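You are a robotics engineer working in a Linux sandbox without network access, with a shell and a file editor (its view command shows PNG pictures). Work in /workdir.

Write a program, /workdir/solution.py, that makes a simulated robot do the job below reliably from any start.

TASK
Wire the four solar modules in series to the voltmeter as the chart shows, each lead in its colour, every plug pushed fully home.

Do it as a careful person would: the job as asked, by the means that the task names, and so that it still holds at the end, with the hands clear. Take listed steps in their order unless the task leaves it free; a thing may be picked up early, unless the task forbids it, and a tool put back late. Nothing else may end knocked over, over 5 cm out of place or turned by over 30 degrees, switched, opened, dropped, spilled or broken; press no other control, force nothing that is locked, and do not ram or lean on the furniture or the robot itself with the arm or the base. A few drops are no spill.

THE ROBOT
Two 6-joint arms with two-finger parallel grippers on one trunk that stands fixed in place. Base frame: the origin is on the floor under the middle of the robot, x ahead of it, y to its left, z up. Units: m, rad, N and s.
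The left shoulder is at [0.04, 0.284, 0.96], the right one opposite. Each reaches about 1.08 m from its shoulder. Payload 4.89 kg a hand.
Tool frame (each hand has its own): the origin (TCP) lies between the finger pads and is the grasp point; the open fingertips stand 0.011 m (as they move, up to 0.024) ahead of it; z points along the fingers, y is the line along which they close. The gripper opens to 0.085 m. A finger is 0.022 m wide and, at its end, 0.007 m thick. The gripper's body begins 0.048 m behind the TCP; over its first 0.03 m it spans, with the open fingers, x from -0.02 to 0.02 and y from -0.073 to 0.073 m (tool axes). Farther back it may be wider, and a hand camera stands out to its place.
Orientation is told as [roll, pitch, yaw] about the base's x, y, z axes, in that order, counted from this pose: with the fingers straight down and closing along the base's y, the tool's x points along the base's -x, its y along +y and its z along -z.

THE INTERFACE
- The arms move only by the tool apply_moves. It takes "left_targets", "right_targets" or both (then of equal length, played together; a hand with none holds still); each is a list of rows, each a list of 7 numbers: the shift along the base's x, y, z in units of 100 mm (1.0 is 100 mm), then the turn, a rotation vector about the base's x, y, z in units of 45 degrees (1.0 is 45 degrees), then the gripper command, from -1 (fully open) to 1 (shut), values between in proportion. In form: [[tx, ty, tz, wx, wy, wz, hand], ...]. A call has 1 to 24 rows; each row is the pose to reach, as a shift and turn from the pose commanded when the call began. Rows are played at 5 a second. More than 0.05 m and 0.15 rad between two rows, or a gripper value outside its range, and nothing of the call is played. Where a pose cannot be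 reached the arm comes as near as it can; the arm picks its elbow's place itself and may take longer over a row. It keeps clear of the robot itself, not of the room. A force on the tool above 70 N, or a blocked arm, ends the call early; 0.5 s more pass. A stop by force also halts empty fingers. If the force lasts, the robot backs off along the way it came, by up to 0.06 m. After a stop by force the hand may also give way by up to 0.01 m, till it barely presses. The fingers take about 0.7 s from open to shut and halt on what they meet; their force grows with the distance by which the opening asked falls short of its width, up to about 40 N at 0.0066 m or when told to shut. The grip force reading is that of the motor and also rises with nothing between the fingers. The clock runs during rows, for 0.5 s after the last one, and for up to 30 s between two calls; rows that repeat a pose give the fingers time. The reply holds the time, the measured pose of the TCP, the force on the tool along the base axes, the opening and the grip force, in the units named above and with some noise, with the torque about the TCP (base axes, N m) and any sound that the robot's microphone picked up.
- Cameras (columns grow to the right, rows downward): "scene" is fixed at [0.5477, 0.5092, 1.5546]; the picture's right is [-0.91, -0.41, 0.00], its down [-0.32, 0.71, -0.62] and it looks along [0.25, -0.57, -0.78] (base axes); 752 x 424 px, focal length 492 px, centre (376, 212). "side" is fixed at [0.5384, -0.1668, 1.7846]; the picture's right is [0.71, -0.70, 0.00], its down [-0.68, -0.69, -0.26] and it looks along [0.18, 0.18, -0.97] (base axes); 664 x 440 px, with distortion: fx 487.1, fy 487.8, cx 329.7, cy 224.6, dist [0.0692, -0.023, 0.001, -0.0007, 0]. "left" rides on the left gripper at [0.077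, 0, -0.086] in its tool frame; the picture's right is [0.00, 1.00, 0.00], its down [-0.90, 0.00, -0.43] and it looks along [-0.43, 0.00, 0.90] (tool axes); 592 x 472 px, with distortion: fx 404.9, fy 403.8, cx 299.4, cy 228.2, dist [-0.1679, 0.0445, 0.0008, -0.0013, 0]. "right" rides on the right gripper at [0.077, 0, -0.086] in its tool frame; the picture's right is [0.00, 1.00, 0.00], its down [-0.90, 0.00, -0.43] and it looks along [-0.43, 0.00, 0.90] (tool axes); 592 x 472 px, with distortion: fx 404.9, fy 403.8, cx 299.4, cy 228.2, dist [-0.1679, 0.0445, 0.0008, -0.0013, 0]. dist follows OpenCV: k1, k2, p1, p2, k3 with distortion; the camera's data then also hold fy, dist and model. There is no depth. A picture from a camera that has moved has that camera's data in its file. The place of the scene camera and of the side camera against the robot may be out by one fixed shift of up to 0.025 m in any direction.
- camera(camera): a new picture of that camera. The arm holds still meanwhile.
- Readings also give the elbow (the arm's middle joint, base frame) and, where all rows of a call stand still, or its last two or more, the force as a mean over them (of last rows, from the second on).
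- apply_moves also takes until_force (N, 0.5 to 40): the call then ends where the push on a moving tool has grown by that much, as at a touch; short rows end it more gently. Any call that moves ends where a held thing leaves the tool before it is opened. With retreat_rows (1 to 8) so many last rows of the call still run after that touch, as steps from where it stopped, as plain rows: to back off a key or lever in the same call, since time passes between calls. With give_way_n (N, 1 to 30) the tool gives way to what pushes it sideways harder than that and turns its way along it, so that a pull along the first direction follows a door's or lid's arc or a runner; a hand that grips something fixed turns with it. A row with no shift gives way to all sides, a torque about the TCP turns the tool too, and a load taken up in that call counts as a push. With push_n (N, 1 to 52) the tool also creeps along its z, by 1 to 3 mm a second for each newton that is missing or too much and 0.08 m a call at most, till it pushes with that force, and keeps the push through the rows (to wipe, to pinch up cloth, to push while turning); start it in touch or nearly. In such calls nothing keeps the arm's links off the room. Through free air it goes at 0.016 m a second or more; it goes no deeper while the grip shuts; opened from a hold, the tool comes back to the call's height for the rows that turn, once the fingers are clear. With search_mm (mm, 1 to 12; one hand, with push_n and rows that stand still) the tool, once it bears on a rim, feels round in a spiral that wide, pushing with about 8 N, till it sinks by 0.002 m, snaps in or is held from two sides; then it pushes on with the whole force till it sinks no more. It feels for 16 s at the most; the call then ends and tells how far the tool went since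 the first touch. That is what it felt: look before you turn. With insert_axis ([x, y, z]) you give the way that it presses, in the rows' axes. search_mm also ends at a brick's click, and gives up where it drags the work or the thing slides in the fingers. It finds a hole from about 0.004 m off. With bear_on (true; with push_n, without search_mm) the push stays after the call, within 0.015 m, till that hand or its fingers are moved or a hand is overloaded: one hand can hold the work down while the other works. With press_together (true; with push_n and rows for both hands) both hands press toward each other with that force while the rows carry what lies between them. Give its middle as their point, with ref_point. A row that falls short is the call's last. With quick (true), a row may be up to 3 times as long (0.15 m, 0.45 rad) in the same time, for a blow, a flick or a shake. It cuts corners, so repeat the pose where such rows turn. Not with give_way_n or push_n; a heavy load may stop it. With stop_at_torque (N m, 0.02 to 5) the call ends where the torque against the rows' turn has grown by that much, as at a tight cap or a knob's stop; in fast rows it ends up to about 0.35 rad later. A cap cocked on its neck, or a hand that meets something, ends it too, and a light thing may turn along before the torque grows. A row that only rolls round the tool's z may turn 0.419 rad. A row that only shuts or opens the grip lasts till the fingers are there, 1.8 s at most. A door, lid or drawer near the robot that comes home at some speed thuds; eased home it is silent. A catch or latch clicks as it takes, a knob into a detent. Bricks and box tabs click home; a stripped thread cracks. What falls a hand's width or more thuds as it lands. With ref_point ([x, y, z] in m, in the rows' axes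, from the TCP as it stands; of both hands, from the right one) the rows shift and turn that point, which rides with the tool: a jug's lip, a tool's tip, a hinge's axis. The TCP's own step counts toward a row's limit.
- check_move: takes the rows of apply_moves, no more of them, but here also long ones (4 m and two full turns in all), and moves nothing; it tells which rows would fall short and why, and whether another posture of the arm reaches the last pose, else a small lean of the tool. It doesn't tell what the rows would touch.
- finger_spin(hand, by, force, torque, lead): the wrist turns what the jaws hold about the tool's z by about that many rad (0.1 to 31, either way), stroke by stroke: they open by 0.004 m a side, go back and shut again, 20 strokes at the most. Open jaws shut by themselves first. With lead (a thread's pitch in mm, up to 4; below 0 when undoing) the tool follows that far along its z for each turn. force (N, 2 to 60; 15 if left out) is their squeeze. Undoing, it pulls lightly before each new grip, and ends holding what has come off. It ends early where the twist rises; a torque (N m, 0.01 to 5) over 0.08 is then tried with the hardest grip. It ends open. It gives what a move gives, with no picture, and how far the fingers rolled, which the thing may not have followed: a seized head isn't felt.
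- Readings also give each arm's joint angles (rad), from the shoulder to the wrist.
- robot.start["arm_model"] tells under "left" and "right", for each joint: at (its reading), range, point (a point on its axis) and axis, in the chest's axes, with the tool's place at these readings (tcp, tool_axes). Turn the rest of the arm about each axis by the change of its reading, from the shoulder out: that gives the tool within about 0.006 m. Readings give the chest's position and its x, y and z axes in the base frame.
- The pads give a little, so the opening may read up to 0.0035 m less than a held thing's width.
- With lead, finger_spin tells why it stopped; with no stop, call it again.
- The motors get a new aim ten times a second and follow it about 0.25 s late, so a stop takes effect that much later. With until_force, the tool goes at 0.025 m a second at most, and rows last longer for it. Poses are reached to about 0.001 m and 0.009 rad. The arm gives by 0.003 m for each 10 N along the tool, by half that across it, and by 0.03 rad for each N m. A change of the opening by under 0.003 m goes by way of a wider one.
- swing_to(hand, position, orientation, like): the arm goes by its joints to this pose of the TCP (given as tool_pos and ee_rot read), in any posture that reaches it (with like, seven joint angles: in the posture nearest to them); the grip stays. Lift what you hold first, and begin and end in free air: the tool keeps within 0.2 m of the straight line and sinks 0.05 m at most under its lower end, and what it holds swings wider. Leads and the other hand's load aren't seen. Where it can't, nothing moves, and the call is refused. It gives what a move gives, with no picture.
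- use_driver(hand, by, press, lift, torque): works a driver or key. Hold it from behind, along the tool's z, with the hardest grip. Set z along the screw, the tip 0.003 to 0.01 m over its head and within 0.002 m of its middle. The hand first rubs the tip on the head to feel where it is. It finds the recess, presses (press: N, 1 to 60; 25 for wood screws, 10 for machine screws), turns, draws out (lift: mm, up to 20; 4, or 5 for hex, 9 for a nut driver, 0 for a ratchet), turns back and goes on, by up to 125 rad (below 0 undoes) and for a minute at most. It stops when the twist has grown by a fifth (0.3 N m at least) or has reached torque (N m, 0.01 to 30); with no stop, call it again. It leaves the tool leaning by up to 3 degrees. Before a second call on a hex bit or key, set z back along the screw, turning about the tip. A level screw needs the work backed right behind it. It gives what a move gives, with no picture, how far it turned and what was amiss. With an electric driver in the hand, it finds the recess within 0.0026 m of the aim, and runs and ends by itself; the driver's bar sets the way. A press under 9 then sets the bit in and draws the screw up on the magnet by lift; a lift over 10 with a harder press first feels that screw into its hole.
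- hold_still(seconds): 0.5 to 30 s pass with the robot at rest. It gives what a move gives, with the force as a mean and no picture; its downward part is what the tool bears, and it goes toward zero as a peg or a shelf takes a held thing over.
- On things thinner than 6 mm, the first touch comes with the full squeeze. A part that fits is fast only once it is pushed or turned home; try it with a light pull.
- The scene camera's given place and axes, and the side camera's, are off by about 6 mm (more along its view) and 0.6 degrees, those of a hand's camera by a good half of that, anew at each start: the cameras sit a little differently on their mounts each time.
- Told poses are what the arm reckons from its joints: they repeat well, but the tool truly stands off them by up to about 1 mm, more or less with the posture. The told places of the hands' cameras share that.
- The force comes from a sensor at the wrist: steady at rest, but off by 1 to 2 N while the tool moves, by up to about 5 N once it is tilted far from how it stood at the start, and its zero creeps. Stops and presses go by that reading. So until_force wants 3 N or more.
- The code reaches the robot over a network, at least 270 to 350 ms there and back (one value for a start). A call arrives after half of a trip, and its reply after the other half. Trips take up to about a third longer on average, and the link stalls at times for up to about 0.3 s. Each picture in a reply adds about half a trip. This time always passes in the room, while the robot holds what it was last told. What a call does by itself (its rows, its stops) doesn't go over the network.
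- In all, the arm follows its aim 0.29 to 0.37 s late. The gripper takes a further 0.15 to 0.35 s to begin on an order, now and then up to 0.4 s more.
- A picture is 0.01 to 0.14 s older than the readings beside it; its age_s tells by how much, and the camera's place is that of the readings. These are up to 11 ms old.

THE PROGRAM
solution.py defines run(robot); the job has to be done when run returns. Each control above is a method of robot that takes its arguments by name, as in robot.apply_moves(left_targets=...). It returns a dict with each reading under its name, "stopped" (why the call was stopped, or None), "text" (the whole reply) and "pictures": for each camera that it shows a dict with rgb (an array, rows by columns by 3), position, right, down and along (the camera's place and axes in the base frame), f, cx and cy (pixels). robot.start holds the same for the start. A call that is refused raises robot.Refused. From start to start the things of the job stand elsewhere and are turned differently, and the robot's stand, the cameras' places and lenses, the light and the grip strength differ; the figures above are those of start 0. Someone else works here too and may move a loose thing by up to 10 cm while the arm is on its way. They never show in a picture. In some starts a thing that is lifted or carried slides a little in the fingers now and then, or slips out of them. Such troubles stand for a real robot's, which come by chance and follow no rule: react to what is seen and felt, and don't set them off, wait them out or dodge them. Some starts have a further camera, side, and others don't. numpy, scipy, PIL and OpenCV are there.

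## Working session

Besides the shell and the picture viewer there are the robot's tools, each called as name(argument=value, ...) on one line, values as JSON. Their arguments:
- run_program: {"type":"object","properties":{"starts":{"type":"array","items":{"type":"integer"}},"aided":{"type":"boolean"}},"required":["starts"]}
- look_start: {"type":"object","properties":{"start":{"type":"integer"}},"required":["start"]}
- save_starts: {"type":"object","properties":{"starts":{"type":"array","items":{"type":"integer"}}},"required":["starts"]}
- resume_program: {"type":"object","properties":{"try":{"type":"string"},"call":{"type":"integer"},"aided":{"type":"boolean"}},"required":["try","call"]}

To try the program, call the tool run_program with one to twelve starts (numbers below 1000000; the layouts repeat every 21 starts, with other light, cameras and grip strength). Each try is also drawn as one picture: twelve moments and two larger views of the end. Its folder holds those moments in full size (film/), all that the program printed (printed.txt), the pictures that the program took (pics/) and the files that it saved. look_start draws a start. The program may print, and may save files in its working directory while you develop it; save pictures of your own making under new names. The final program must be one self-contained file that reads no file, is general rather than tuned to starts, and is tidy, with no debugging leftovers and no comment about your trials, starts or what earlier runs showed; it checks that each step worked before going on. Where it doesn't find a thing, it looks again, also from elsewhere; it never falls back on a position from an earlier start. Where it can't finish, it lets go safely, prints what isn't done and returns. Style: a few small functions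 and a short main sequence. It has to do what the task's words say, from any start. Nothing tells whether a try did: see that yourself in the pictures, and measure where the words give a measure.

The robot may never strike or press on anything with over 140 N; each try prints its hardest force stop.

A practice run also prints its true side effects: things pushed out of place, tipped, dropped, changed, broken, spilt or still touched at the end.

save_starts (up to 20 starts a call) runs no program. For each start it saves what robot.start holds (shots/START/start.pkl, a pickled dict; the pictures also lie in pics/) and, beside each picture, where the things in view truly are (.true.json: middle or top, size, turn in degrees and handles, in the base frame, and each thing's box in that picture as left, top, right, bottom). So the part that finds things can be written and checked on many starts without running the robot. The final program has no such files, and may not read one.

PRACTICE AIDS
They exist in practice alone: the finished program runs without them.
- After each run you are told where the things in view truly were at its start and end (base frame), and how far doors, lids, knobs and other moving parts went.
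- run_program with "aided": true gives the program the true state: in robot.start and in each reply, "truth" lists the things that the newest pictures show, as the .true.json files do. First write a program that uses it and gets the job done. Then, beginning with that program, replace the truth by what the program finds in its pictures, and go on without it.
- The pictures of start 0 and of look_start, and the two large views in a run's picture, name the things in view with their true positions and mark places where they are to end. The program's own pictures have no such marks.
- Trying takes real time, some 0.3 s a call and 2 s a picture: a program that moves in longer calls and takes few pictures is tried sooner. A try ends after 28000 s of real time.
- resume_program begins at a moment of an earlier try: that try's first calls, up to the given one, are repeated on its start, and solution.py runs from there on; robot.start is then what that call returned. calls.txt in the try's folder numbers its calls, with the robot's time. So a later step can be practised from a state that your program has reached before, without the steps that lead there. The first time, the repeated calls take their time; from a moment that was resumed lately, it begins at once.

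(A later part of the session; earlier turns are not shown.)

View /workdir/tmp/m.png

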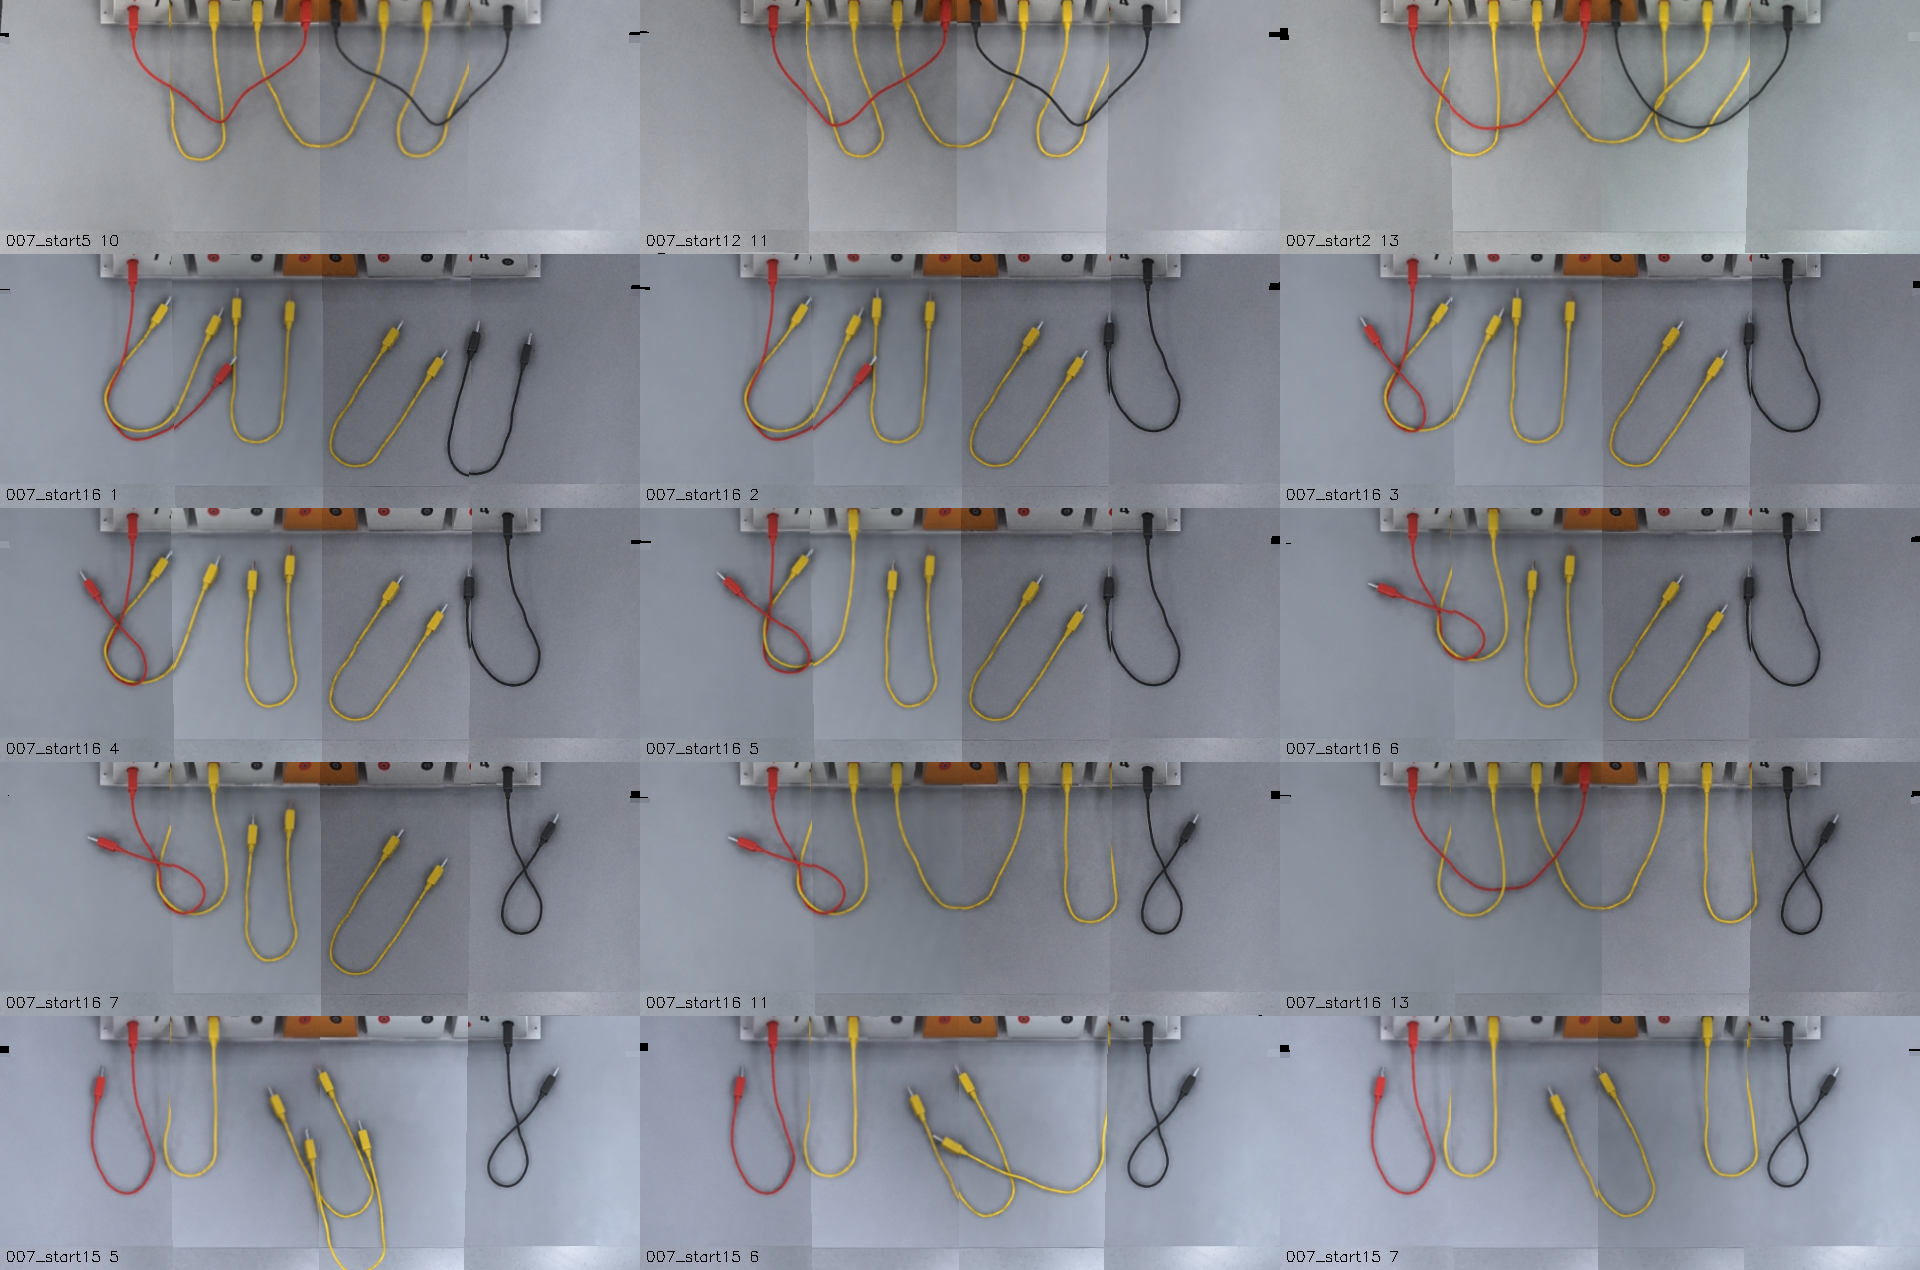

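```bash
cd /workdir && ls dev tmp && cat dev/build.sh && wc -l dev/p*.py && cat dev/p1_base.py dev/p2_rail.py
```

```text
dev:
build.sh
core.py
core_old.py
e1.py
e2.py
e3.py
e4.py
ed.py
geo.py
lib0.py
off.py
p1_base.py
p2_rail.py
p3_see.py
p4_trace.py
p5_plan.py
p6_act.py
rec.py
rec2.py

tmp:
_m.py
a.py
brief.py
cal0.pkl
crop.py
ins.py
m.png
m0.png
m18.png
m9.png
mont.py
mont2.py
mt.py
pit.py
seq.py
sv.py
t_black.py
t_cal.py
t_grip.py
t_plan.py
t_plugs.py
t_seat.py
t_trace.py
z.png
#!/bin/bash
# build.sh dev|final
cd /workdir
if [ "$1" = final ]; then cat dev/p[0-9]_*.py | grep -v '#DEV' > solution.py; else cat dev/p[0-9]_*.py dev/rec2.py > solution.py; fi
python -c "import ast;ast.parse(open('solution.py').read())" && wc -l solution.py
  207 dev/p1_base.py
   75 dev/p2_rail.py
   99 dev/p3_see.py
   94 dev/p4_trace.py
   66 dev/p5_plan.py
  217 dev/p6_act.py
  758 total
"""Wires four solar modules in series to the voltmeter.

Places are given in the rail's frame: its origin is on the table below the middle of the
sockets, x points into the sockets, y to the left and z up.
"""
import itertools
from dataclasses import dataclass, replace
from functools import cached_property

import cv2
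import numpy as np
from scipy import ndimage
from scipy.optimize import least_squares
from scipy.spatial.distance import cdist
from scipy.spatial.transform import Rotation

MM = 0.001
IN, LEFT, UP = np.eye(3)

# The sockets from left to right, and the chart.
NAMES = ["1+", "1-", "2+", "2-", "V+", "V-", "3+", "3-", "4+", "4-"]
SOCKETS = {name: np.array([0, 284 - 127 * (k // 2) - 60 * (k % 2), 42]) * MM for k, name in enumerate(NAMES)}
CHART = {("1-", "2+"): "yellow", ("3-", "4+"): "yellow", ("2-", "3+"): "yellow",
         ("1+", "V+"): "red", ("V-", "4-"): "black"}
COLOURS = sorted(set(CHART.values()))
# The order of work: wires that cross others come last.
STAGES = [("1+",), ("4-",), ("1-", "2+"), ("3-", "4+"), ("2-", "3+"), ("V+",), ("V-",)]
DISC_RADIUS, METER_MIDDLE = 8.5 * MM, np.array([24, 0, 36]) * MM

# A plug, along its axis from the middle of its body.
TAIL, FRONT, TIP, HALF_WIDTH = -25 * MM, 15 * MM, 33 * MM, 6.5 * MM
WIRE_LENGTH = 0.39

WIDE, NARROW, FINGERTIP = 0.085, 0.026, 0.0237
TILT, CARRY_HEIGHT, TUG, MAX_STEPS = 20, 0.068, 9, 22
# Corners of the narrowly opened hand and its camera, in the tool's axes.
HAND = np.array([[x * a, y * b, z] for x, y, z in [(11, 21, 24), (12, 23, -6), (14, 36, -21), (20, 62, -48), (38, 70, -96)]
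                 for a in (1, -1) for b in (1, -1)] + [[100, 40, -86], [100, -40, -86]]) * MM


def unit(vectors):
    return vectors / np.linalg.norm(vectors, axis=-1, keepdims=True)


def turn(yaw=0.0, pitch=0.0, roll=0.0):
    """Axes turned by so many degrees; a positive pitch raises x."""
    return Rotation.from_euler("xyz", [roll, -pitch, yaw], degrees=True).as_matrix()


def heading(vector):
    return np.degrees(np.arctan2(vector[1], vector[0]))


def tool_axes(yaw=0.0, tilt=0.0, roll=0.0):
    """The tool's axes with the fingers down, leaning forward by tilt."""
    return turn(yaw, tilt, roll) @ np.diag([-1.0, 1.0, -1.0])


def grid(*axes):
    return np.stack(np.meshgrid(*axes, indexing="ij"), -1).reshape(-1, len(axes))


def disc(radius):
    return cv2.getStructuringElement(cv2.MORPH_ELLIPSE, (2 * radius + 1, 2 * radius + 1))


def sample(image, pixels):
    return ndimage.map_coordinates(image, [pixels[..., 1], pixels[..., 0]], order=1, mode="nearest")


class Hand:
    """An arm with its own measure of the rail's frame (x, y, z, yaw) and of how its camera sits."""

    def __init__(self, robot, name, side):
        self.robot, self.name, self.side = robot, name, side
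        self.frame, self.mount, self.gap, self.heard = np.zeros(4), np.zeros(6), WIDE, ""
        self.pivot = np.array(robot.start["arm_model"][name]["point"][0][:2])
        self.read(robot.start)

    def read(self, reply):
        self.reply, self.to_base = reply, turn(np.degrees(self.frame[3]))
        angles = Rotation.from_euler("xyz", reply[self.name + "_ee_rot"])
        self.place = (reply[self.name + "_tool_pos"] - self.frame[:3]) @ self.to_base
        self.axes = self.to_base.T @ angles.as_matrix() @ tool_axes()
        self.force, self.opening = reply[self.name + "_ft_force"] @ self.to_base, reply[self.name + "_opening"]

    def stretch(self, place, axes):
        """How much of the arm's room the pose takes; over 1 is out of reach or too near the other arm."""
        wrist = place - 0.242 * axes[:, 2]
        reach = np.linalg.norm((wrist @ self.to_base.T + self.frame[:3])[..., :2] - self.pivot, axis=-1) / 0.905
        return np.maximum(reach, 0.87 - self.side * wrist[..., 1])

    def row(self, shift=np.zeros(3), rotation=np.zeros(3)):
        return np.r_[self.to_base @ shift * 10, self.to_base @ rotation * 4 / np.pi, 1 - 2 * self.gap / WIDE].tolist()

    def rows(self, poses, step=0.04, least=1):
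        rows, place, axes = [], self.place, self.axes
        for next_place, next_axes in poses:
            shift, rotation = next_place - place, Rotation.from_matrix(next_axes @ axes.T).as_rotvec()
            count = int(np.ceil(max(least, np.linalg.norm(shift) / step, np.linalg.norm(rotation) / 0.13)))
            for part in np.arange(1, count + 1) / count:
                turned = Rotation.from_rotvec(part * rotation) * Rotation.from_matrix(axes @ self.axes.T)
                rows.append(self.row(place + part * shift - self.place, turned.as_rotvec()))
            place, axes = next_place, next_axes
        return rows

    def play(self, rows, **options):
        """Plays the rows; False if something stopped the arm."""
        self.read(self.robot.apply_moves(**{self.name + "_targets": rows}, **options))
        self.heard += self.reply["text"]
        return not self.reply["stopped"]

    def move(self, *poses, step=0.04, **options):
        """Goes through the poses (place, axes) and settles; False if it was stopped or fell short."""
        rows = self.rows(poses, step)
        if len(rows) <= 22:
            return self.play(rows + rows[-1:] * 2, **options) and np.linalg.norm(self.place - poses[-1][0]) < 6 * MM
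        if len(poses) == 1:
            halfway = Rotation.from_matrix([self.axes, poses[0][1]]).mean().as_matrix()
            poses = ((self.place + poses[0][0]) / 2, halfway), poses[0]
        return all(self.move(pose, step=step, **options) for pose in poses)

    def grip(self, gap):
        self.gap = gap
        self.play([self.row()])

    def look(self):
        return View(self, self.robot.camera(camera=self.name)["pictures"][self.name])


class View:
    """A picture from a hand's camera."""

    def __init__(self, hand, picture):
        self.picture = picture
        self.rgb = np.float32(picture["rgb"] / np.median(picture["rgb"][:290], axis=(0, 1)))
        self.size = np.array(self.rgb.shape[1::-1])
        self.focal = np.array([picture["f"], picture.get("fy", picture["f"])])
        self.centre, self.dist = np.array([picture["cx"], picture["cy"]]), np.array(picture.get("dist", np.zeros(5)))
        self.told = Rotation.from_matrix(np.transpose([picture[k] for k in ("right", "down", "along")])).as_matrix()
        self.locate(hand.frame, hand.mount)
        pads = grid([-11 * MM, 12 * MM], [-hand.opening / 2, hand.opening / 2], [24 * MM - 1.8 * hand.opening ** 2])
        pads = self.project(hand.place + pads @ hand.axes.T)
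        self.fingers_from, self.between = pads[:, 1].min() - 5, pads[:2, 0] + [5, -5]

    def locate(self, frame, mount):
        to_base = turn(np.degrees(frame[3]))
        self.place = (self.picture["position"] + self.told @ mount[:3] - frame[:3]) @ to_base
        self.axes = to_base.T @ self.told @ Rotation.from_rotvec(mount[3:]).as_matrix()
        return self

    def project(self, points):
        local = (points - self.place) @ self.axes
        depth = np.maximum(local[..., 2], 0.01)
        x, y = local[..., 0] / depth, local[..., 1] / depth
        (k1, k2, p1, p2, k3), r = self.dist, x * x + y * y
        gain = 1 + r * (k1 + r * (k2 + r * k3)) + 2 * (p1 * y + p2 * x)
        return np.stack([x * gain + p2 * r, y * gain + p1 * r], -1) * self.focal + self.centre

    def ray(self, pixel):
        flat = cv2.undistortPoints(((pixel - self.centre) / self.focal).reshape(1, 1, 2), np.eye(3), self.dist)
        return unit(self.axes @ np.append(flat, 1))

    def tint(self, colour):
        """Where the picture has that colour, at twice its size."""
        r, g, b = cv2.split(cv2.resize(cv2.GaussianBlur(self.rgb, (0, 0), 0.5), None, fx=2, fy=2))
        if colour == "black":
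            table = cv2.medianBlur(cv2.convertScaleAbs(g[::8, ::8], alpha=100), 31)
            shade = np.maximum(r, b) / np.clip(cv2.resize(table, g.shape[::-1]) / 100, 0.8, 1.2)
            line = b < 0.72 * cv2.morphologyEx(b, cv2.MORPH_CLOSE, disc(8))
            return ((shade < 0.53) | (line & (shade < 0.68))) & (r - b < 0.3 * r + 0.03)
        low, high = {"red": (-0.3, 0.24), "orange": (0.3, 0.56), "yellow": (0.6, 1.1)}[colour]
        return (r - b > 0.38 * r + 0.04) & (g - b > low * (r - b)) & (g - b < high * (r - b))

    @cached_property
    def maps(self):
        """For each lead colour, the distance to its outline in pixels, and where another lead may hide it."""
        masks = {colour: cv2.morphologyEx(np.uint8(self.tint(colour)), cv2.MORPH_OPEN, disc(1)) for colour in COLOURS}
        maps = {}
        for colour, mask in masks.items():
            either = mask | cv2.dilate(np.uint8(sum(masks.values()) > mask), disc(3))
            either = cv2.morphologyEx(either, cv2.MORPH_CLOSE, disc(3))
            inner, outer = (cv2.distanceTransform(part, cv2.DIST_L2, 0) for part in (either, 1 - mask))
            maps[colour] = np.where(mask, inner - 0.5, 0.5 - outer) / 2, either - mask
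        return maps

    def inside(self, colour, points):
        """How far the points lie inside that colour's outline (m, negative outside), and which are in sight."""
        pixels, (depths, hidden) = self.project(points), self.maps[colour]
        u, v = pixels[..., 0], pixels[..., 1]
        seen = ((pixels > 2) & (pixels < self.size - 3)).all(-1) & (sample(hidden, 2 * pixels + 0.5) == 0)
        seen &= (v < self.fingers_from) | ((u > self.between[0]) & (u < self.between[1]))
        distance = np.maximum((points - self.place) @ self.axes[:, 2], 0.01)
        return sample(depths, 2 * pixels + 0.5) * distance / self.focal[0], seen


def look_with_both(hands, x, y, z, yaw=0, tilt=0, roll=0):
    """Takes the left hand to this pose and the right to its mirror image, and gives a picture from each."""
    poses = [(np.array([x, y * hand.side, z]), tool_axes(yaw * hand.side, tilt, roll * hand.side)) for hand in hands]
    count = max(len(hand.rows([pose])) for hand, pose in zip(hands, poses))
    rows = {hand.name + "_targets": hand.rows([pose], least=count) for hand, pose in zip(hands, poses)}
    reply = hands[0].robot.apply_moves(**{key: (way + way[-1:] * 2)[:24] for key, way in rows.items()})
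    for hand in hands:
        hand.read(reply)
    return [hand.look() for hand in hands]


def find_meter(views):
    """Where the lines of sight to the orange meter meet, or None."""
    normal, moment = np.zeros((3, 3)), np.zeros(3)
    for view in views:
        orange = ndimage.binary_opening(view.tint("orange")[::2, ::2], iterations=3)
        labels, count = ndimage.label(orange)
        if count:
            ray = view.ray(np.argwhere(labels == np.bincount(labels[orange]).argmax()).mean(0)[::-1])
            across = np.eye(3) - np.outer(ray, ray)
            normal, moment = normal + across, moment + across @ view.place
    return np.linalg.solve(normal, moment) if np.linalg.eigvalsh(normal)[0] > 0.01 else None


def find_disc(view, socket, reach):
    """The pixel at the centre of the coloured disc within reach of the socket's place, or None."""
    face, green, pixel = np.array([LEFT, UP]), view.rgb[..., 1], view.project(socket)
    if (pixel < 15).any() or (pixel > view.size - 15).any():
        return None
    span = np.arange(-reach - 13 * MM, reach + 13 * MM, MM / 2)
    points = socket + grid(span, span).reshape(len(span), -1, 2) @ face
    pattern = np.float32(np.hypot(*np.mgrid[-26:27, -26:27]) * MM / 2 > DISC_RADIUS)
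    match = cv2.matchTemplate(np.log(sample(green, view.project(points)) + 0.06), pattern, cv2.TM_CCOEFF_NORMED)
    _, score, _, (column, row) = cv2.minMaxLoc(match)
    centre, angle, radii = points[row + 26, column + 26], np.arange(48) * np.pi / 24, np.arange(6.05, 11, 0.1) * MM
    waves = np.c_[np.cos(angle), np.sin(angle), np.cos(2 * angle), np.sin(2 * angle), np.ones(48)]
    for _ in range(2):
        spokes = sample(green, view.project(centre + (waves[:, :2] @ face)[:, None] * radii[:, None]))
        dark, light = spokes[:, :8].mean(1), spokes[:, -8:].mean(1)
        rim = (6 + 5 * (light - spokes.mean(1)) / np.maximum(light - dark, 0.01)) * MM
        shape = np.linalg.lstsq(waves, rim, rcond=None)[0]
        centre = centre + shape[:2] @ face
    return view.project(centre) if score > 0.75 and np.std(rim - waves @ shape) < 0.25 * MM else None


def calibrate(hand, views, reach):
    """Fits the hand's frame and camera mount to the sockets in its views; gives how many fit well."""
    seen = [(view, socket, find_disc(view.locate(hand.frame, hand.mount), socket, reach))
            for view in views for socket in SOCKETS.values()]

    def misfit(x):
        return np.concatenate([view.locate(x[:4], x[4:]).project(socket) - pixel
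                               for view, socket, pixel in seen if pixel is not None] + [x[3:4], 50 * x[4:]])

    fit = least_squares(misfit, np.r_[hand.frame, hand.mount], x_scale=MM, loss="soft_l1", f_scale=0.5)
    hand.frame, hand.mount = fit.x[:4], fit.x[4:]
    hand.read(hand.reply)
    note("cal", hand.name, (fit.x * 1000).round(2).tolist(), len(fit.fun[:-7]) // 2, np.std(fit.fun[:-7]).round(2)) #DEV
    return np.sum(np.linalg.norm(fit.fun[:-7].reshape(-1, 2), axis=1) < 1)


def find_rail(hands):
    """Finds the meter, then measures the sockets from several sides; False if they aren't found."""
    for x, y, z, tilt in [(0.62, 0.16, 1.02, 25), (0.55, 0.2, 1.08, 25), (0.68, 0.13, 1.05, 15)]:
        for hand in hands:
            hand.frame, hand.mount = np.zeros(4), np.zeros(6)
            hand.read(hand.reply)
        looks = [look_with_both(hands, x, y, z, tilt=tilt)]
        meter = find_meter(looks[0])
        if meter is None:
            continue
        for hand in hands:
            hand.frame = np.append(meter - METER_MIDDLE, 0)
        if min(calibrate(hand, views, 25 * MM) for hand, views in zip(hands, zip(*looks))) < 3:
            continue
        for pose in [(-0.13, 0.15, 0.17, 0, 20, 0), (-0.08, 0.2, 0.09, -30, 20, 0), (-0.08, 0.15, 0.1, 0, 50, 0),
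                     (-0.07, 0.15, 0.1, 30, 25, -25), (-0.05, 0.2, 0.12, 0, 0, 0)]:
            looks.append(look_with_both(hands, *pose))
            fitted = min(calibrate(hand, views, 15 * MM) for hand, views in zip(hands, zip(*looks)))
            if fitted < 2 * len(looks):
                break
        else:
            return True
    return False
```

```bash
cd /workdir && cat dev/p3_see.py dev/p4_trace.py
```

```text
@dataclass(eq=False)
class Plug:
    colour: str
    place: np.ndarray
    axes: np.ndarray
    socket: str = None
    home: bool = False
    wire: np.ndarray = None

    def along(self, distances):
        return self.place + np.multiply.outer(distances, self.axes[:, 0])

    @property
    def yaw(self):
        return heading(self.axes[:, 0])

    @property
    def pitch(self):
        return np.degrees(np.arcsin(self.axes[2, 0]))


def solid(views, colour, points):
    """How deep the points lie inside the colour in all the views that show them."""
    depths, seen = zip(*(view.inside(colour, points) for view in views))
    return np.where(np.any(seen, 0), np.where(seen, depths, 1).min(0), -1)


def plug_misfit(views, colour, places, axes):
    """How unlike a plug the colour is at each place (rows) in each attitude (columns)."""
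    inner = np.array([[x, 0, 6] for x in (-9, -4.5, 0, 4.5, 9)] + [[-19, 0, 3.5], [-23, 0, 2.7], [-28, 0, 1.5], [-33, 0, 0]]
                     + [[x, y, 2.5] for x in (-12.5, -4, 4, 12.5) for y in (-4, 4)]) * MM
    outer = np.array([[x, y, 0] for x in (-21, -12, -4, 4, 12) for y in (-11, 11)]
                     + [[x, y, 0] for x in (21, 27) for y in (-5, 0, 5)] + [[-22, -6, 0], [-22, 6, 0]]) * MM
    model = np.vstack([inner * [1, 1, 0], outer])
    depth = solid(views, colour, places[:, None, None] + model @ np.transpose(axes, (0, 2, 1)))
    missing = np.clip(inner[:, 2] - depth[..., :len(inner)], 0, 5 * MM)
    extra = np.clip(depth[..., len(inner):] + 2 * MM, 0, 4 * MM)
    return (2 * missing.mean(-1) + extra.mean(-1)) / MM


def outline(view, plug):
    """Points of the plug (in its own axes) and how far inside its outline in the view each lies."""
    corners = grid([-12.8, 12.8], [-4.3, 4.3], [-4.3, 4.3]) * MM
    ring = corners[cv2.convexHull(np.float32(view.project(plug.place + corners @ plug.axes.T)), returnPoints=False)[:, 0]]
    rim = np.vstack([np.linspace(a, b, 1 + int(np.linalg.norm(b - a) / (4 * MM)), endpoint=False)
                     for a, b in zip(ring, np.roll(ring, 1, 0))])
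    rim = rim[(rim[:, 0] > -12.7 * MM) | (np.abs(rim[:, 1]) > 4.2 * MM)]
    points, wanted = np.vstack([rim, np.outer([-20, -22, -24], IN) * MM]), np.r_[np.full(len(rim), 2.2), 3.3, 3.0, 2.6] * MM
    seen = view.inside(plug.colour, plug.place + points * [1.2, 1.7, 1.7] @ plug.axes.T)[1]
    return points[seen], wanted[seen]


def fit_plug(views, plug, doubt=(10, 10, 5, 10, 15, 20)):
    """Fits the plug's outline to the views; doubt is how far it may be off, in mm and degrees in its own axes."""
    doubt = np.r_[np.multiply(doubt[:3], MM), np.radians(doubt[3:])]

    def moved(x):
        return replace(plug, place=plug.place + plug.axes @ x[:3], axes=plug.axes @ Rotation.from_rotvec(x[3:]).as_matrix())

    def misfit(x, outlines, softness):
        guess, errors = moved(x), [x / doubt]
        for view, (points, wanted) in zip(views, outlines):
            pixel = np.linalg.norm(view.place - plug.place) / view.focal[0]
            error = (view.inside(plug.colour, guess.place + points @ guess.axes.T)[0] - wanted) / (0.3 * MM + pixel / 2)
            errors.append(error / np.hypot(1, error / softness))
        return np.concatenate(errors)

    views, x = [view for view in views if len(outline(view, plug)[0])], np.zeros(6)
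    for softness in (4, 1.5):
        x = least_squares(misfit, x, args=([outline(view, moved(x)) for view in views], softness), x_scale=doubt, max_nfev=20).x
    return moved(x)


def find_plugs(views, colour, count, seated=()):
    """The count likeliest loose plugs of that colour, or fewer if the views show no more."""
    places = grid(np.arange(-0.42, -0.015, 4 * MM), np.arange(-0.6, 0.6, 4 * MM), np.arange(7, 55, 9) * MM)
    for plug in seated:
        places = places[cdist(places, plug.along([TAIL, -FRONT, 0])).min(1) > 12 * MM]
    depth = solid(views, colour, places)
    places = places[np.argsort(-depth)[:min(600, 1 + np.sum(depth > 3.5 * MM))]]
    attitudes = np.array([turn(yaw) for yaw in range(0, 360, 10)])
    misfit = plug_misfit(views, colour, places, attitudes) + 10 * places[:, 2:]
    found = []
    while len(found) < count + 4 and misfit.min() < 4:
        k, a = np.unravel_index(misfit.argmin(), misfit.shape)
        fits = [fit_plug(views, Plug(colour, places[k], attitudes[a] @ turn(yaw))) for yaw in (0, 180)]
        scores = [plug_misfit(views, colour, plug.place[None], plug.axes[None]).item() for plug in fits]
        found.append((min(scores), fits[np.argmin(scores)]))
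        found[-1][1].scores = scores #DEV
        misfit[cdist(places, np.vstack([places[k], found[-1][1].along([-FRONT, 0, FRONT])])).min(1) < 11 * MM] = np.inf
    plugs = []
    for score, plug in sorted(found, key=lambda entry: entry[0]):
        apart = all(np.linalg.norm((plug.place - other.place)[:2]) > 11 * MM for other in [*plugs, *seated])
        if score < 2.5 and apart and plug.along([TAIL, TIP])[:, 0].max() < 4 * MM:
            plugs.append(plug)
    find_plugs.rest = plugs[count:] #DEV
    return plugs[:count]


def trace(views, plug, others):
    """Follows the plug's wire in space; for each of the others, the best course that ends there and its misfit."""
    step, bends = 8 * MM, grid([-0.7, -0.4, -0.17, 0, 0.17, 0.4, 0.7], [-0.5, -0.2, 0, 0.2, 0.5])
    courses, ways, costs = plug.along([[TAIL]]), -plug.axes.T[:1], np.zeros(1)
    best = dict.fromkeys(others, (np.inf, None))
    for length in np.arange(step, WIRE_LENGTH + 12 * MM, step):
        sideways = unit(np.cross(UP + 0.01 * IN, ways))
        ways = unit(ways[:, None] + bends @ np.stack([sideways, np.cross(ways, sideways)], 1)).reshape(-1, 3)
        points = np.repeat(courses[:, -1], len(bends), 0) + step * ways
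        depth = solid(views, plug.colour, points)
        costs = np.add.outer(costs, 4 * np.square(bends).sum(1)).ravel()
        costs += np.where(depth > -1, np.clip(1 - depth / MM, 0, 4), 1.5)
        order = np.argsort(costs)[:6000]
        cells = np.round(np.c_[points[order] / (4 * MM), ways[order] / 0.5])
        keep = order[np.sort(np.unique(cells, axis=0, return_index=True)[1])[:600]]
        courses, ways, costs = np.hstack([courses[keep // len(bends)], points[keep, None]]), ways[keep], costs[keep]
        for other in others if length > WIRE_LENGTH - 12 * MM else []:
            misfits = costs + np.linalg.norm(courses[:, -1] - other.along(TAIL), axis=1) / (2 * MM)
            misfits += 10 * np.linalg.norm(ways - other.axes[:, 0], axis=1)
            if misfits.min() < best[other][0]:
                best[other] = misfits.min(), courses[misfits.argmin()]
    return best


def pairings(items):
    if not items:
        return [[]]
    return [[(items[0], other)] + rest for other in items[1:]
            for rest in pairings([item for item in items[1:] if item is not other])]


def pair_up(views, plugs, known):
    """Joins plugs of one colour into leads: by their wires, and by where the leads were or else by lying abreast."""
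    traced = {plug: trace(views, plug, plugs) for plug in plugs}

    def misfit(a, b):
        moves = [sum(np.log1p(np.sum(np.square(new.place - old.place)) / (6 * MM) ** 2) for new, old in zip(pair, lead))
                 for lead in known for pair in ((a, b), (b, a))]
        abreast = abs((a.place - b.place) @ a.axes[:, 0]) / (3 * MM) + 10 * np.linalg.norm(a.axes[:, 0] - b.axes[:, 0])
        return min(traced[a][b][0], traced[b][a][0], 30) + 3 * min(moves or [abreast, 5])

    if len(plugs) > 2: note("  pairing", np.round(sorted(sum(misfit(*pair) for pair in pairs) for pairs in pairings(plugs))[:2], 1)) #DEV
    leads = min(pairings(plugs), key=lambda pairs: sum(misfit(*pair) for pair in pairs))
    for plug, mate in leads + [lead[::-1] for lead in leads]:
        course = ndimage.zoom(traced[plug][mate][1], (2, 1), order=1)
        depths, seen = np.transpose([view.inside(plug.colour, course) for view in views], (1, 0, 2))
        plug.wire = course[np.sum(seen * (depths > -MM), 0) > 1]
    return leads


def sockets_for(colour):
    return [socket for link in CHART if CHART[link] == colour for socket in link]


def seated_plug(colour, socket, home):
    return Plug(colour, SOCKETS[socket] - FRONT * IN, np.eye(3), socket, home)


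def find_seated(views, colour, socket, before):
    """The plug in that socket, or None; before is the plug that was last known to be there, if any."""
    whole = seated_plug(colour, socket, bool(before and before.home))
    if plug_misfit(views, colour, whole.along([-8 * MM, -4 * MM, 0]), whole.axes[None]).min() > (4 if before else 2):
        return None
    out = (whole.place - fit_plug(views, whole, doubt=(6, 1, 1, 0.1, 1, 1)).place)[0]
    return whole if out < 2.7 * MM else replace(whole, place=whole.along(-out), home=False)


def find_leads(views, colour, known):
    """All the leads of that colour as pairs of plugs, or None if a plug isn't found."""
    before = {plug.socket: plug for lead in known for plug in lead}
    seated = [find_seated(views, colour, socket, before.get(socket)) for socket in sockets_for(colour)]
    seated = [plug for plug in seated if plug]
    count = len(sockets_for(colour)) - len(seated)
    loose = find_plugs(views, colour, count, seated) if count else []
    return pair_up(views, seated + loose, known) if len(loose) == count else None


def survey(hands, known):
    """Looks the table over, from more places while a plug is missing; gives the leads found."""
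    for hand in hands:
        hand.gap = WIDE
    views, found = [], dict.fromkeys(COLOURS)
    for inner, outer in [((-0.25, 0.12, 0.36, 0, 0), (-0.17, 0.32, 0.35, 0, -10)),
                         ((-0.16, 0.11, 0.28, 0, -12), (-0.26, 0.38, 0.3, 0, 0)),
                         ((-0.38, 0.15, 0.3, 0, 5), (-0.3, 0.4, 0.36, 0, -20))]:
        views += look_with_both(hands, *inner) + look_with_both(hands, *outer)
        for colour in COLOURS:
            found[colour] = found[colour] or find_leads(views, colour, [lead for lead in known if lead[0].colour == colour])
        if all(found.values()):
            break
        note("  missing", [c for c in found if not found[c]]); tag("more") #DEV
    return [lead for leads in found.values() for lead in leads or []]
```

```bash
cd /workdir && cat dev/p5_plan.py; cat dev/rec2.py
```

```text
def assign(leads):
    """The socket for each plug: seated plugs stay, yellow ones travel least, and outer ones wait for the meter."""
    def effort(plug, socket):
        y = plug.place[1]
        way = {"1+": y, "4-": -y, "V+": 0, "V-": 0}.get(socket, (y - SOCKETS[socket][1]) ** 2)
        return way + 10 * (plug.socket not in (None, socket))

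    goals = {}
    for colour in COLOURS:
        orders = [sum(ends, ()) for order in itertools.permutations(lead for lead in leads if lead[0].colour == colour)
                  for ends in itertools.product(*((lead, lead[::-1]) for lead in order))]
        best = min(orders, key=lambda plugs: sum(map(effort, plugs, sockets_for(colour))))
        goals.update(zip(best, sockets_for(colour)))
    return goals


def under(stage, places, margin):
    """Which places the wire will hang over once the stage's sockets are filled."""
    span = [SOCKETS[socket][1] for socket in stage]
    return (places[..., 1] > min(span) - margin) & (places[..., 1] < max(span) + margin)


def next_job(goals):
    """The plug to handle next, and whether it only has to be laid aside; (None, None) if all are in."""
    for stage in STAGES:
        due = [plug for plug, socket in goals.items() if socket in stage and not (plug.socket == socket and plug.home)]
        if not due:
            continue
        for plug, socket in goals.items():
            waits = plug.colour == due[0].colour and socket[0] == "V"
            if not (plug.socket or plug in due or stage[0][0] == "V"):
                if under(NAMES, plug.place, 0.04) if waits else under(stage, plug.place, 0.016 * len(stage)):
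                    return plug, True
        drift = sum((SOCKETS[goals[plug]] - plug.place)[1] for plug in due)
        return max(due, key=lambda plug: drift * plug.place[1]), False
    return None, None


def mate_of(plug, leads):
    return next(other for lead in leads if plug in lead for other in lead if other is not plug)


def things_round(plug, leads, stretch=18):
    """Points on all other plugs and on all wires, but for the first stretch of this plug's own."""
    points = []
    for lead in leads:
        wire = np.vstack([end.wire for end in lead])
        if plug in lead:
            wire = wire[cdist(wire, np.vstack([plug.along([TAIL]), plug.wire[:stretch]])).min(1) > 8 * MM]
        points += [wire] + [end.place + grid(range(-20, 30, 5), [-5, 5], [5]) * MM @ end.axes.T for end in lead if end is not plug]
    return np.vstack(points)


def free_spot(hand, hands, plug, socket, leads):
    """A bare place for the plug that no wire plugged in before it will cover, and what it costs to take it there."""
    spots = grid(np.arange(-0.17, -0.07, 0.015), np.arange(-0.44, 0.44, 0.01), [HALF_WIDTH])
    room, things, axes = np.array([0.08, 0.045, np.inf]), things_round(plug, leads), tool_axes(0, TILT)
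    cost = np.linalg.norm(spots - plug.place, axis=1) + np.abs(spots - SOCKETS[socket])[:, 1]
    cost += 0.8 * np.maximum(1 - cdist(spots / room, things / room).min(1), 0)
    cost += 3 * np.maximum(np.linalg.norm(spots - mate_of(plug, leads).place, axis=1) - 0.6 * WIRE_LENGTH, 0)
    cost += sum(3 * under(stage, spots, 0.062) for stage in itertools.takewhile(lambda stage: socket not in stage, STAGES))
    onward = [np.maximum(other.stretch(spots, axes), other.stretch(*socket_pose(socket))) for other in hands]
    cost += 20 * (hand.stretch(spots, axes) > 1) + 2 * (np.min(onward, 0) > 1)
    return spots[cost.argmin()], cost.min()



import pickle, time, traceback
_R=None; _T0=time.time()
def note(*a):
    with open('notes.txt','a') as f: print(*a,file=f)
def tag(t): _R.tag=t
def show(p): return '%s %s yaw %.0f pitch %.0f %s'%(p.colour,(p.place*1000).round(1).tolist(),p.yaw,p.pitch,(p.socket,p.home) if p.socket else '')
def _truth(es,hand):
    origin=np.array([0.8968,round((hand.frame[1]+0.03)/0.05)*0.05-0.03,0.74]); leads={}
    for e in es:
        key=None
        for t in e['truth'] or []:
            if t['name'].endswith('lead'): key=(t['name'].split()[0],tuple(t['centre'])); key=next((k for k in leads if k[0]==key[0] and np.linalg.norm(np.subtract(k[1],key[1]))<0.004),key); leads.setdefault(key,[])
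            elif t['name'].endswith('plug') and key and t['name'].startswith(key[0]):
                if all(np.linalg.norm(np.subtract(t['centre'],q['centre']))>0.005 for v in leads.values() for q in v): leads[key].append(t)
    out=[]
    for i,(k,v) in enumerate(leads.items()):
        for t in v:
            R=turn(t['yaw']+90,t['tilt']-90); c=np.array(t['centre']); c[2]=np.mean(t['foot_top_z']+[c[2]])
            out.append(Plug(k[0],c-0.004*R[:,0]-origin,R)); out[-1].lead=i
    return out
def check(hand,held):
    T=_truth(_R.log[-1:],hand); p=hand.place+hand.axes@held.place
    if not T: return ''
    t=min(T,key=lambda t:np.linalg.norm(t.place-p)); return 'true-off %s tip %s yaw %.0f pitch %.0f'%(((t.place-p)*1000).round(1),((t.along(TIP)-p-TIP*IN)*1000).round(1),t.yaw,t.pitch)
def audit(step,hands,found,plug,goals,aside):
    T=_truth(_R.log[-4:],hands[0])
    for lead in found if T else []:
        ts=[min(T,key=lambda t:np.linalg.norm(t.place-p.place)) for p in lead]
        for p,t in zip(lead,ts):
            if np.linalg.norm(t.place-p.place)>0.005 or t.axes[:,0]@p.axes[:,0]<0.975 or (p.home and t.place[0]-p.place[0]<-0.0015): note('  !!WRONG',show(p),'true',show(t))
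        if ts[0].lead!=ts[1].lead: note('  !!PAIR',*map(show,lead))
    note('STEP',step,'call',_R.n,'real',round(time.time()-_T0),plug and show(plug),'->',goals.get(plug),'ASIDE' if aside else '', '| true '+show(min(T,key=lambda t:np.linalg.norm(t.place-plug.place))) if T and plug else '')
    _R.log[-1]['leads']=[[vars(p) for p in l] for l in found]
class Recorder:
    def __init__(s, robot):
        s.r=robot; s.start=robot.start; s.Refused=robot.Refused; s.log=[]; s.last={k:v for k,v in robot.start.items() if k not in('pictures','text','arm_model')}; s.tag='cal'; s.n=0
    def camera(s, camera):
        rep=s.r.camera(camera=camera); s.n+=1
        pic=dict(rep['pictures'][camera]); pic['rgb']=cv2.imencode('.png',pic['rgb'])[1]
        s.log.append(dict(tag=s.tag,cam=camera,pic=pic,truth=rep.get('truth'),state=s.last,call=s.n)); return rep
    def __getattr__(s,name):
        def f(**kw):
            rep=getattr(s.r,name)(**kw); s.n+=1
            if 't' in rep: s.last={k:v for k,v in rep.items() if k not in('pictures','text','truth')}
            extra=[l for l in rep['text'].split('\n') if not l.startswith(('right_','chest','left_','left joints','right joints','t:','head pan','stops so'))]
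            if extra and not ('snap' in rep['text'] and 'until_force' in kw and 'left the' not in rep['text']): note('   [call %d t=%s]'%(s.n,rep.get('t')),extra)
            return rep
        return f
_run=run
def run(robot):
    global _R
    _R=Recorder(robot)
    try: _run(_R)
    except Exception: note(traceback.format_exc()); print(traceback.format_exc()[-400:])
    finally: pickle.dump(_R.log,open('log.pkl','wb'))
```

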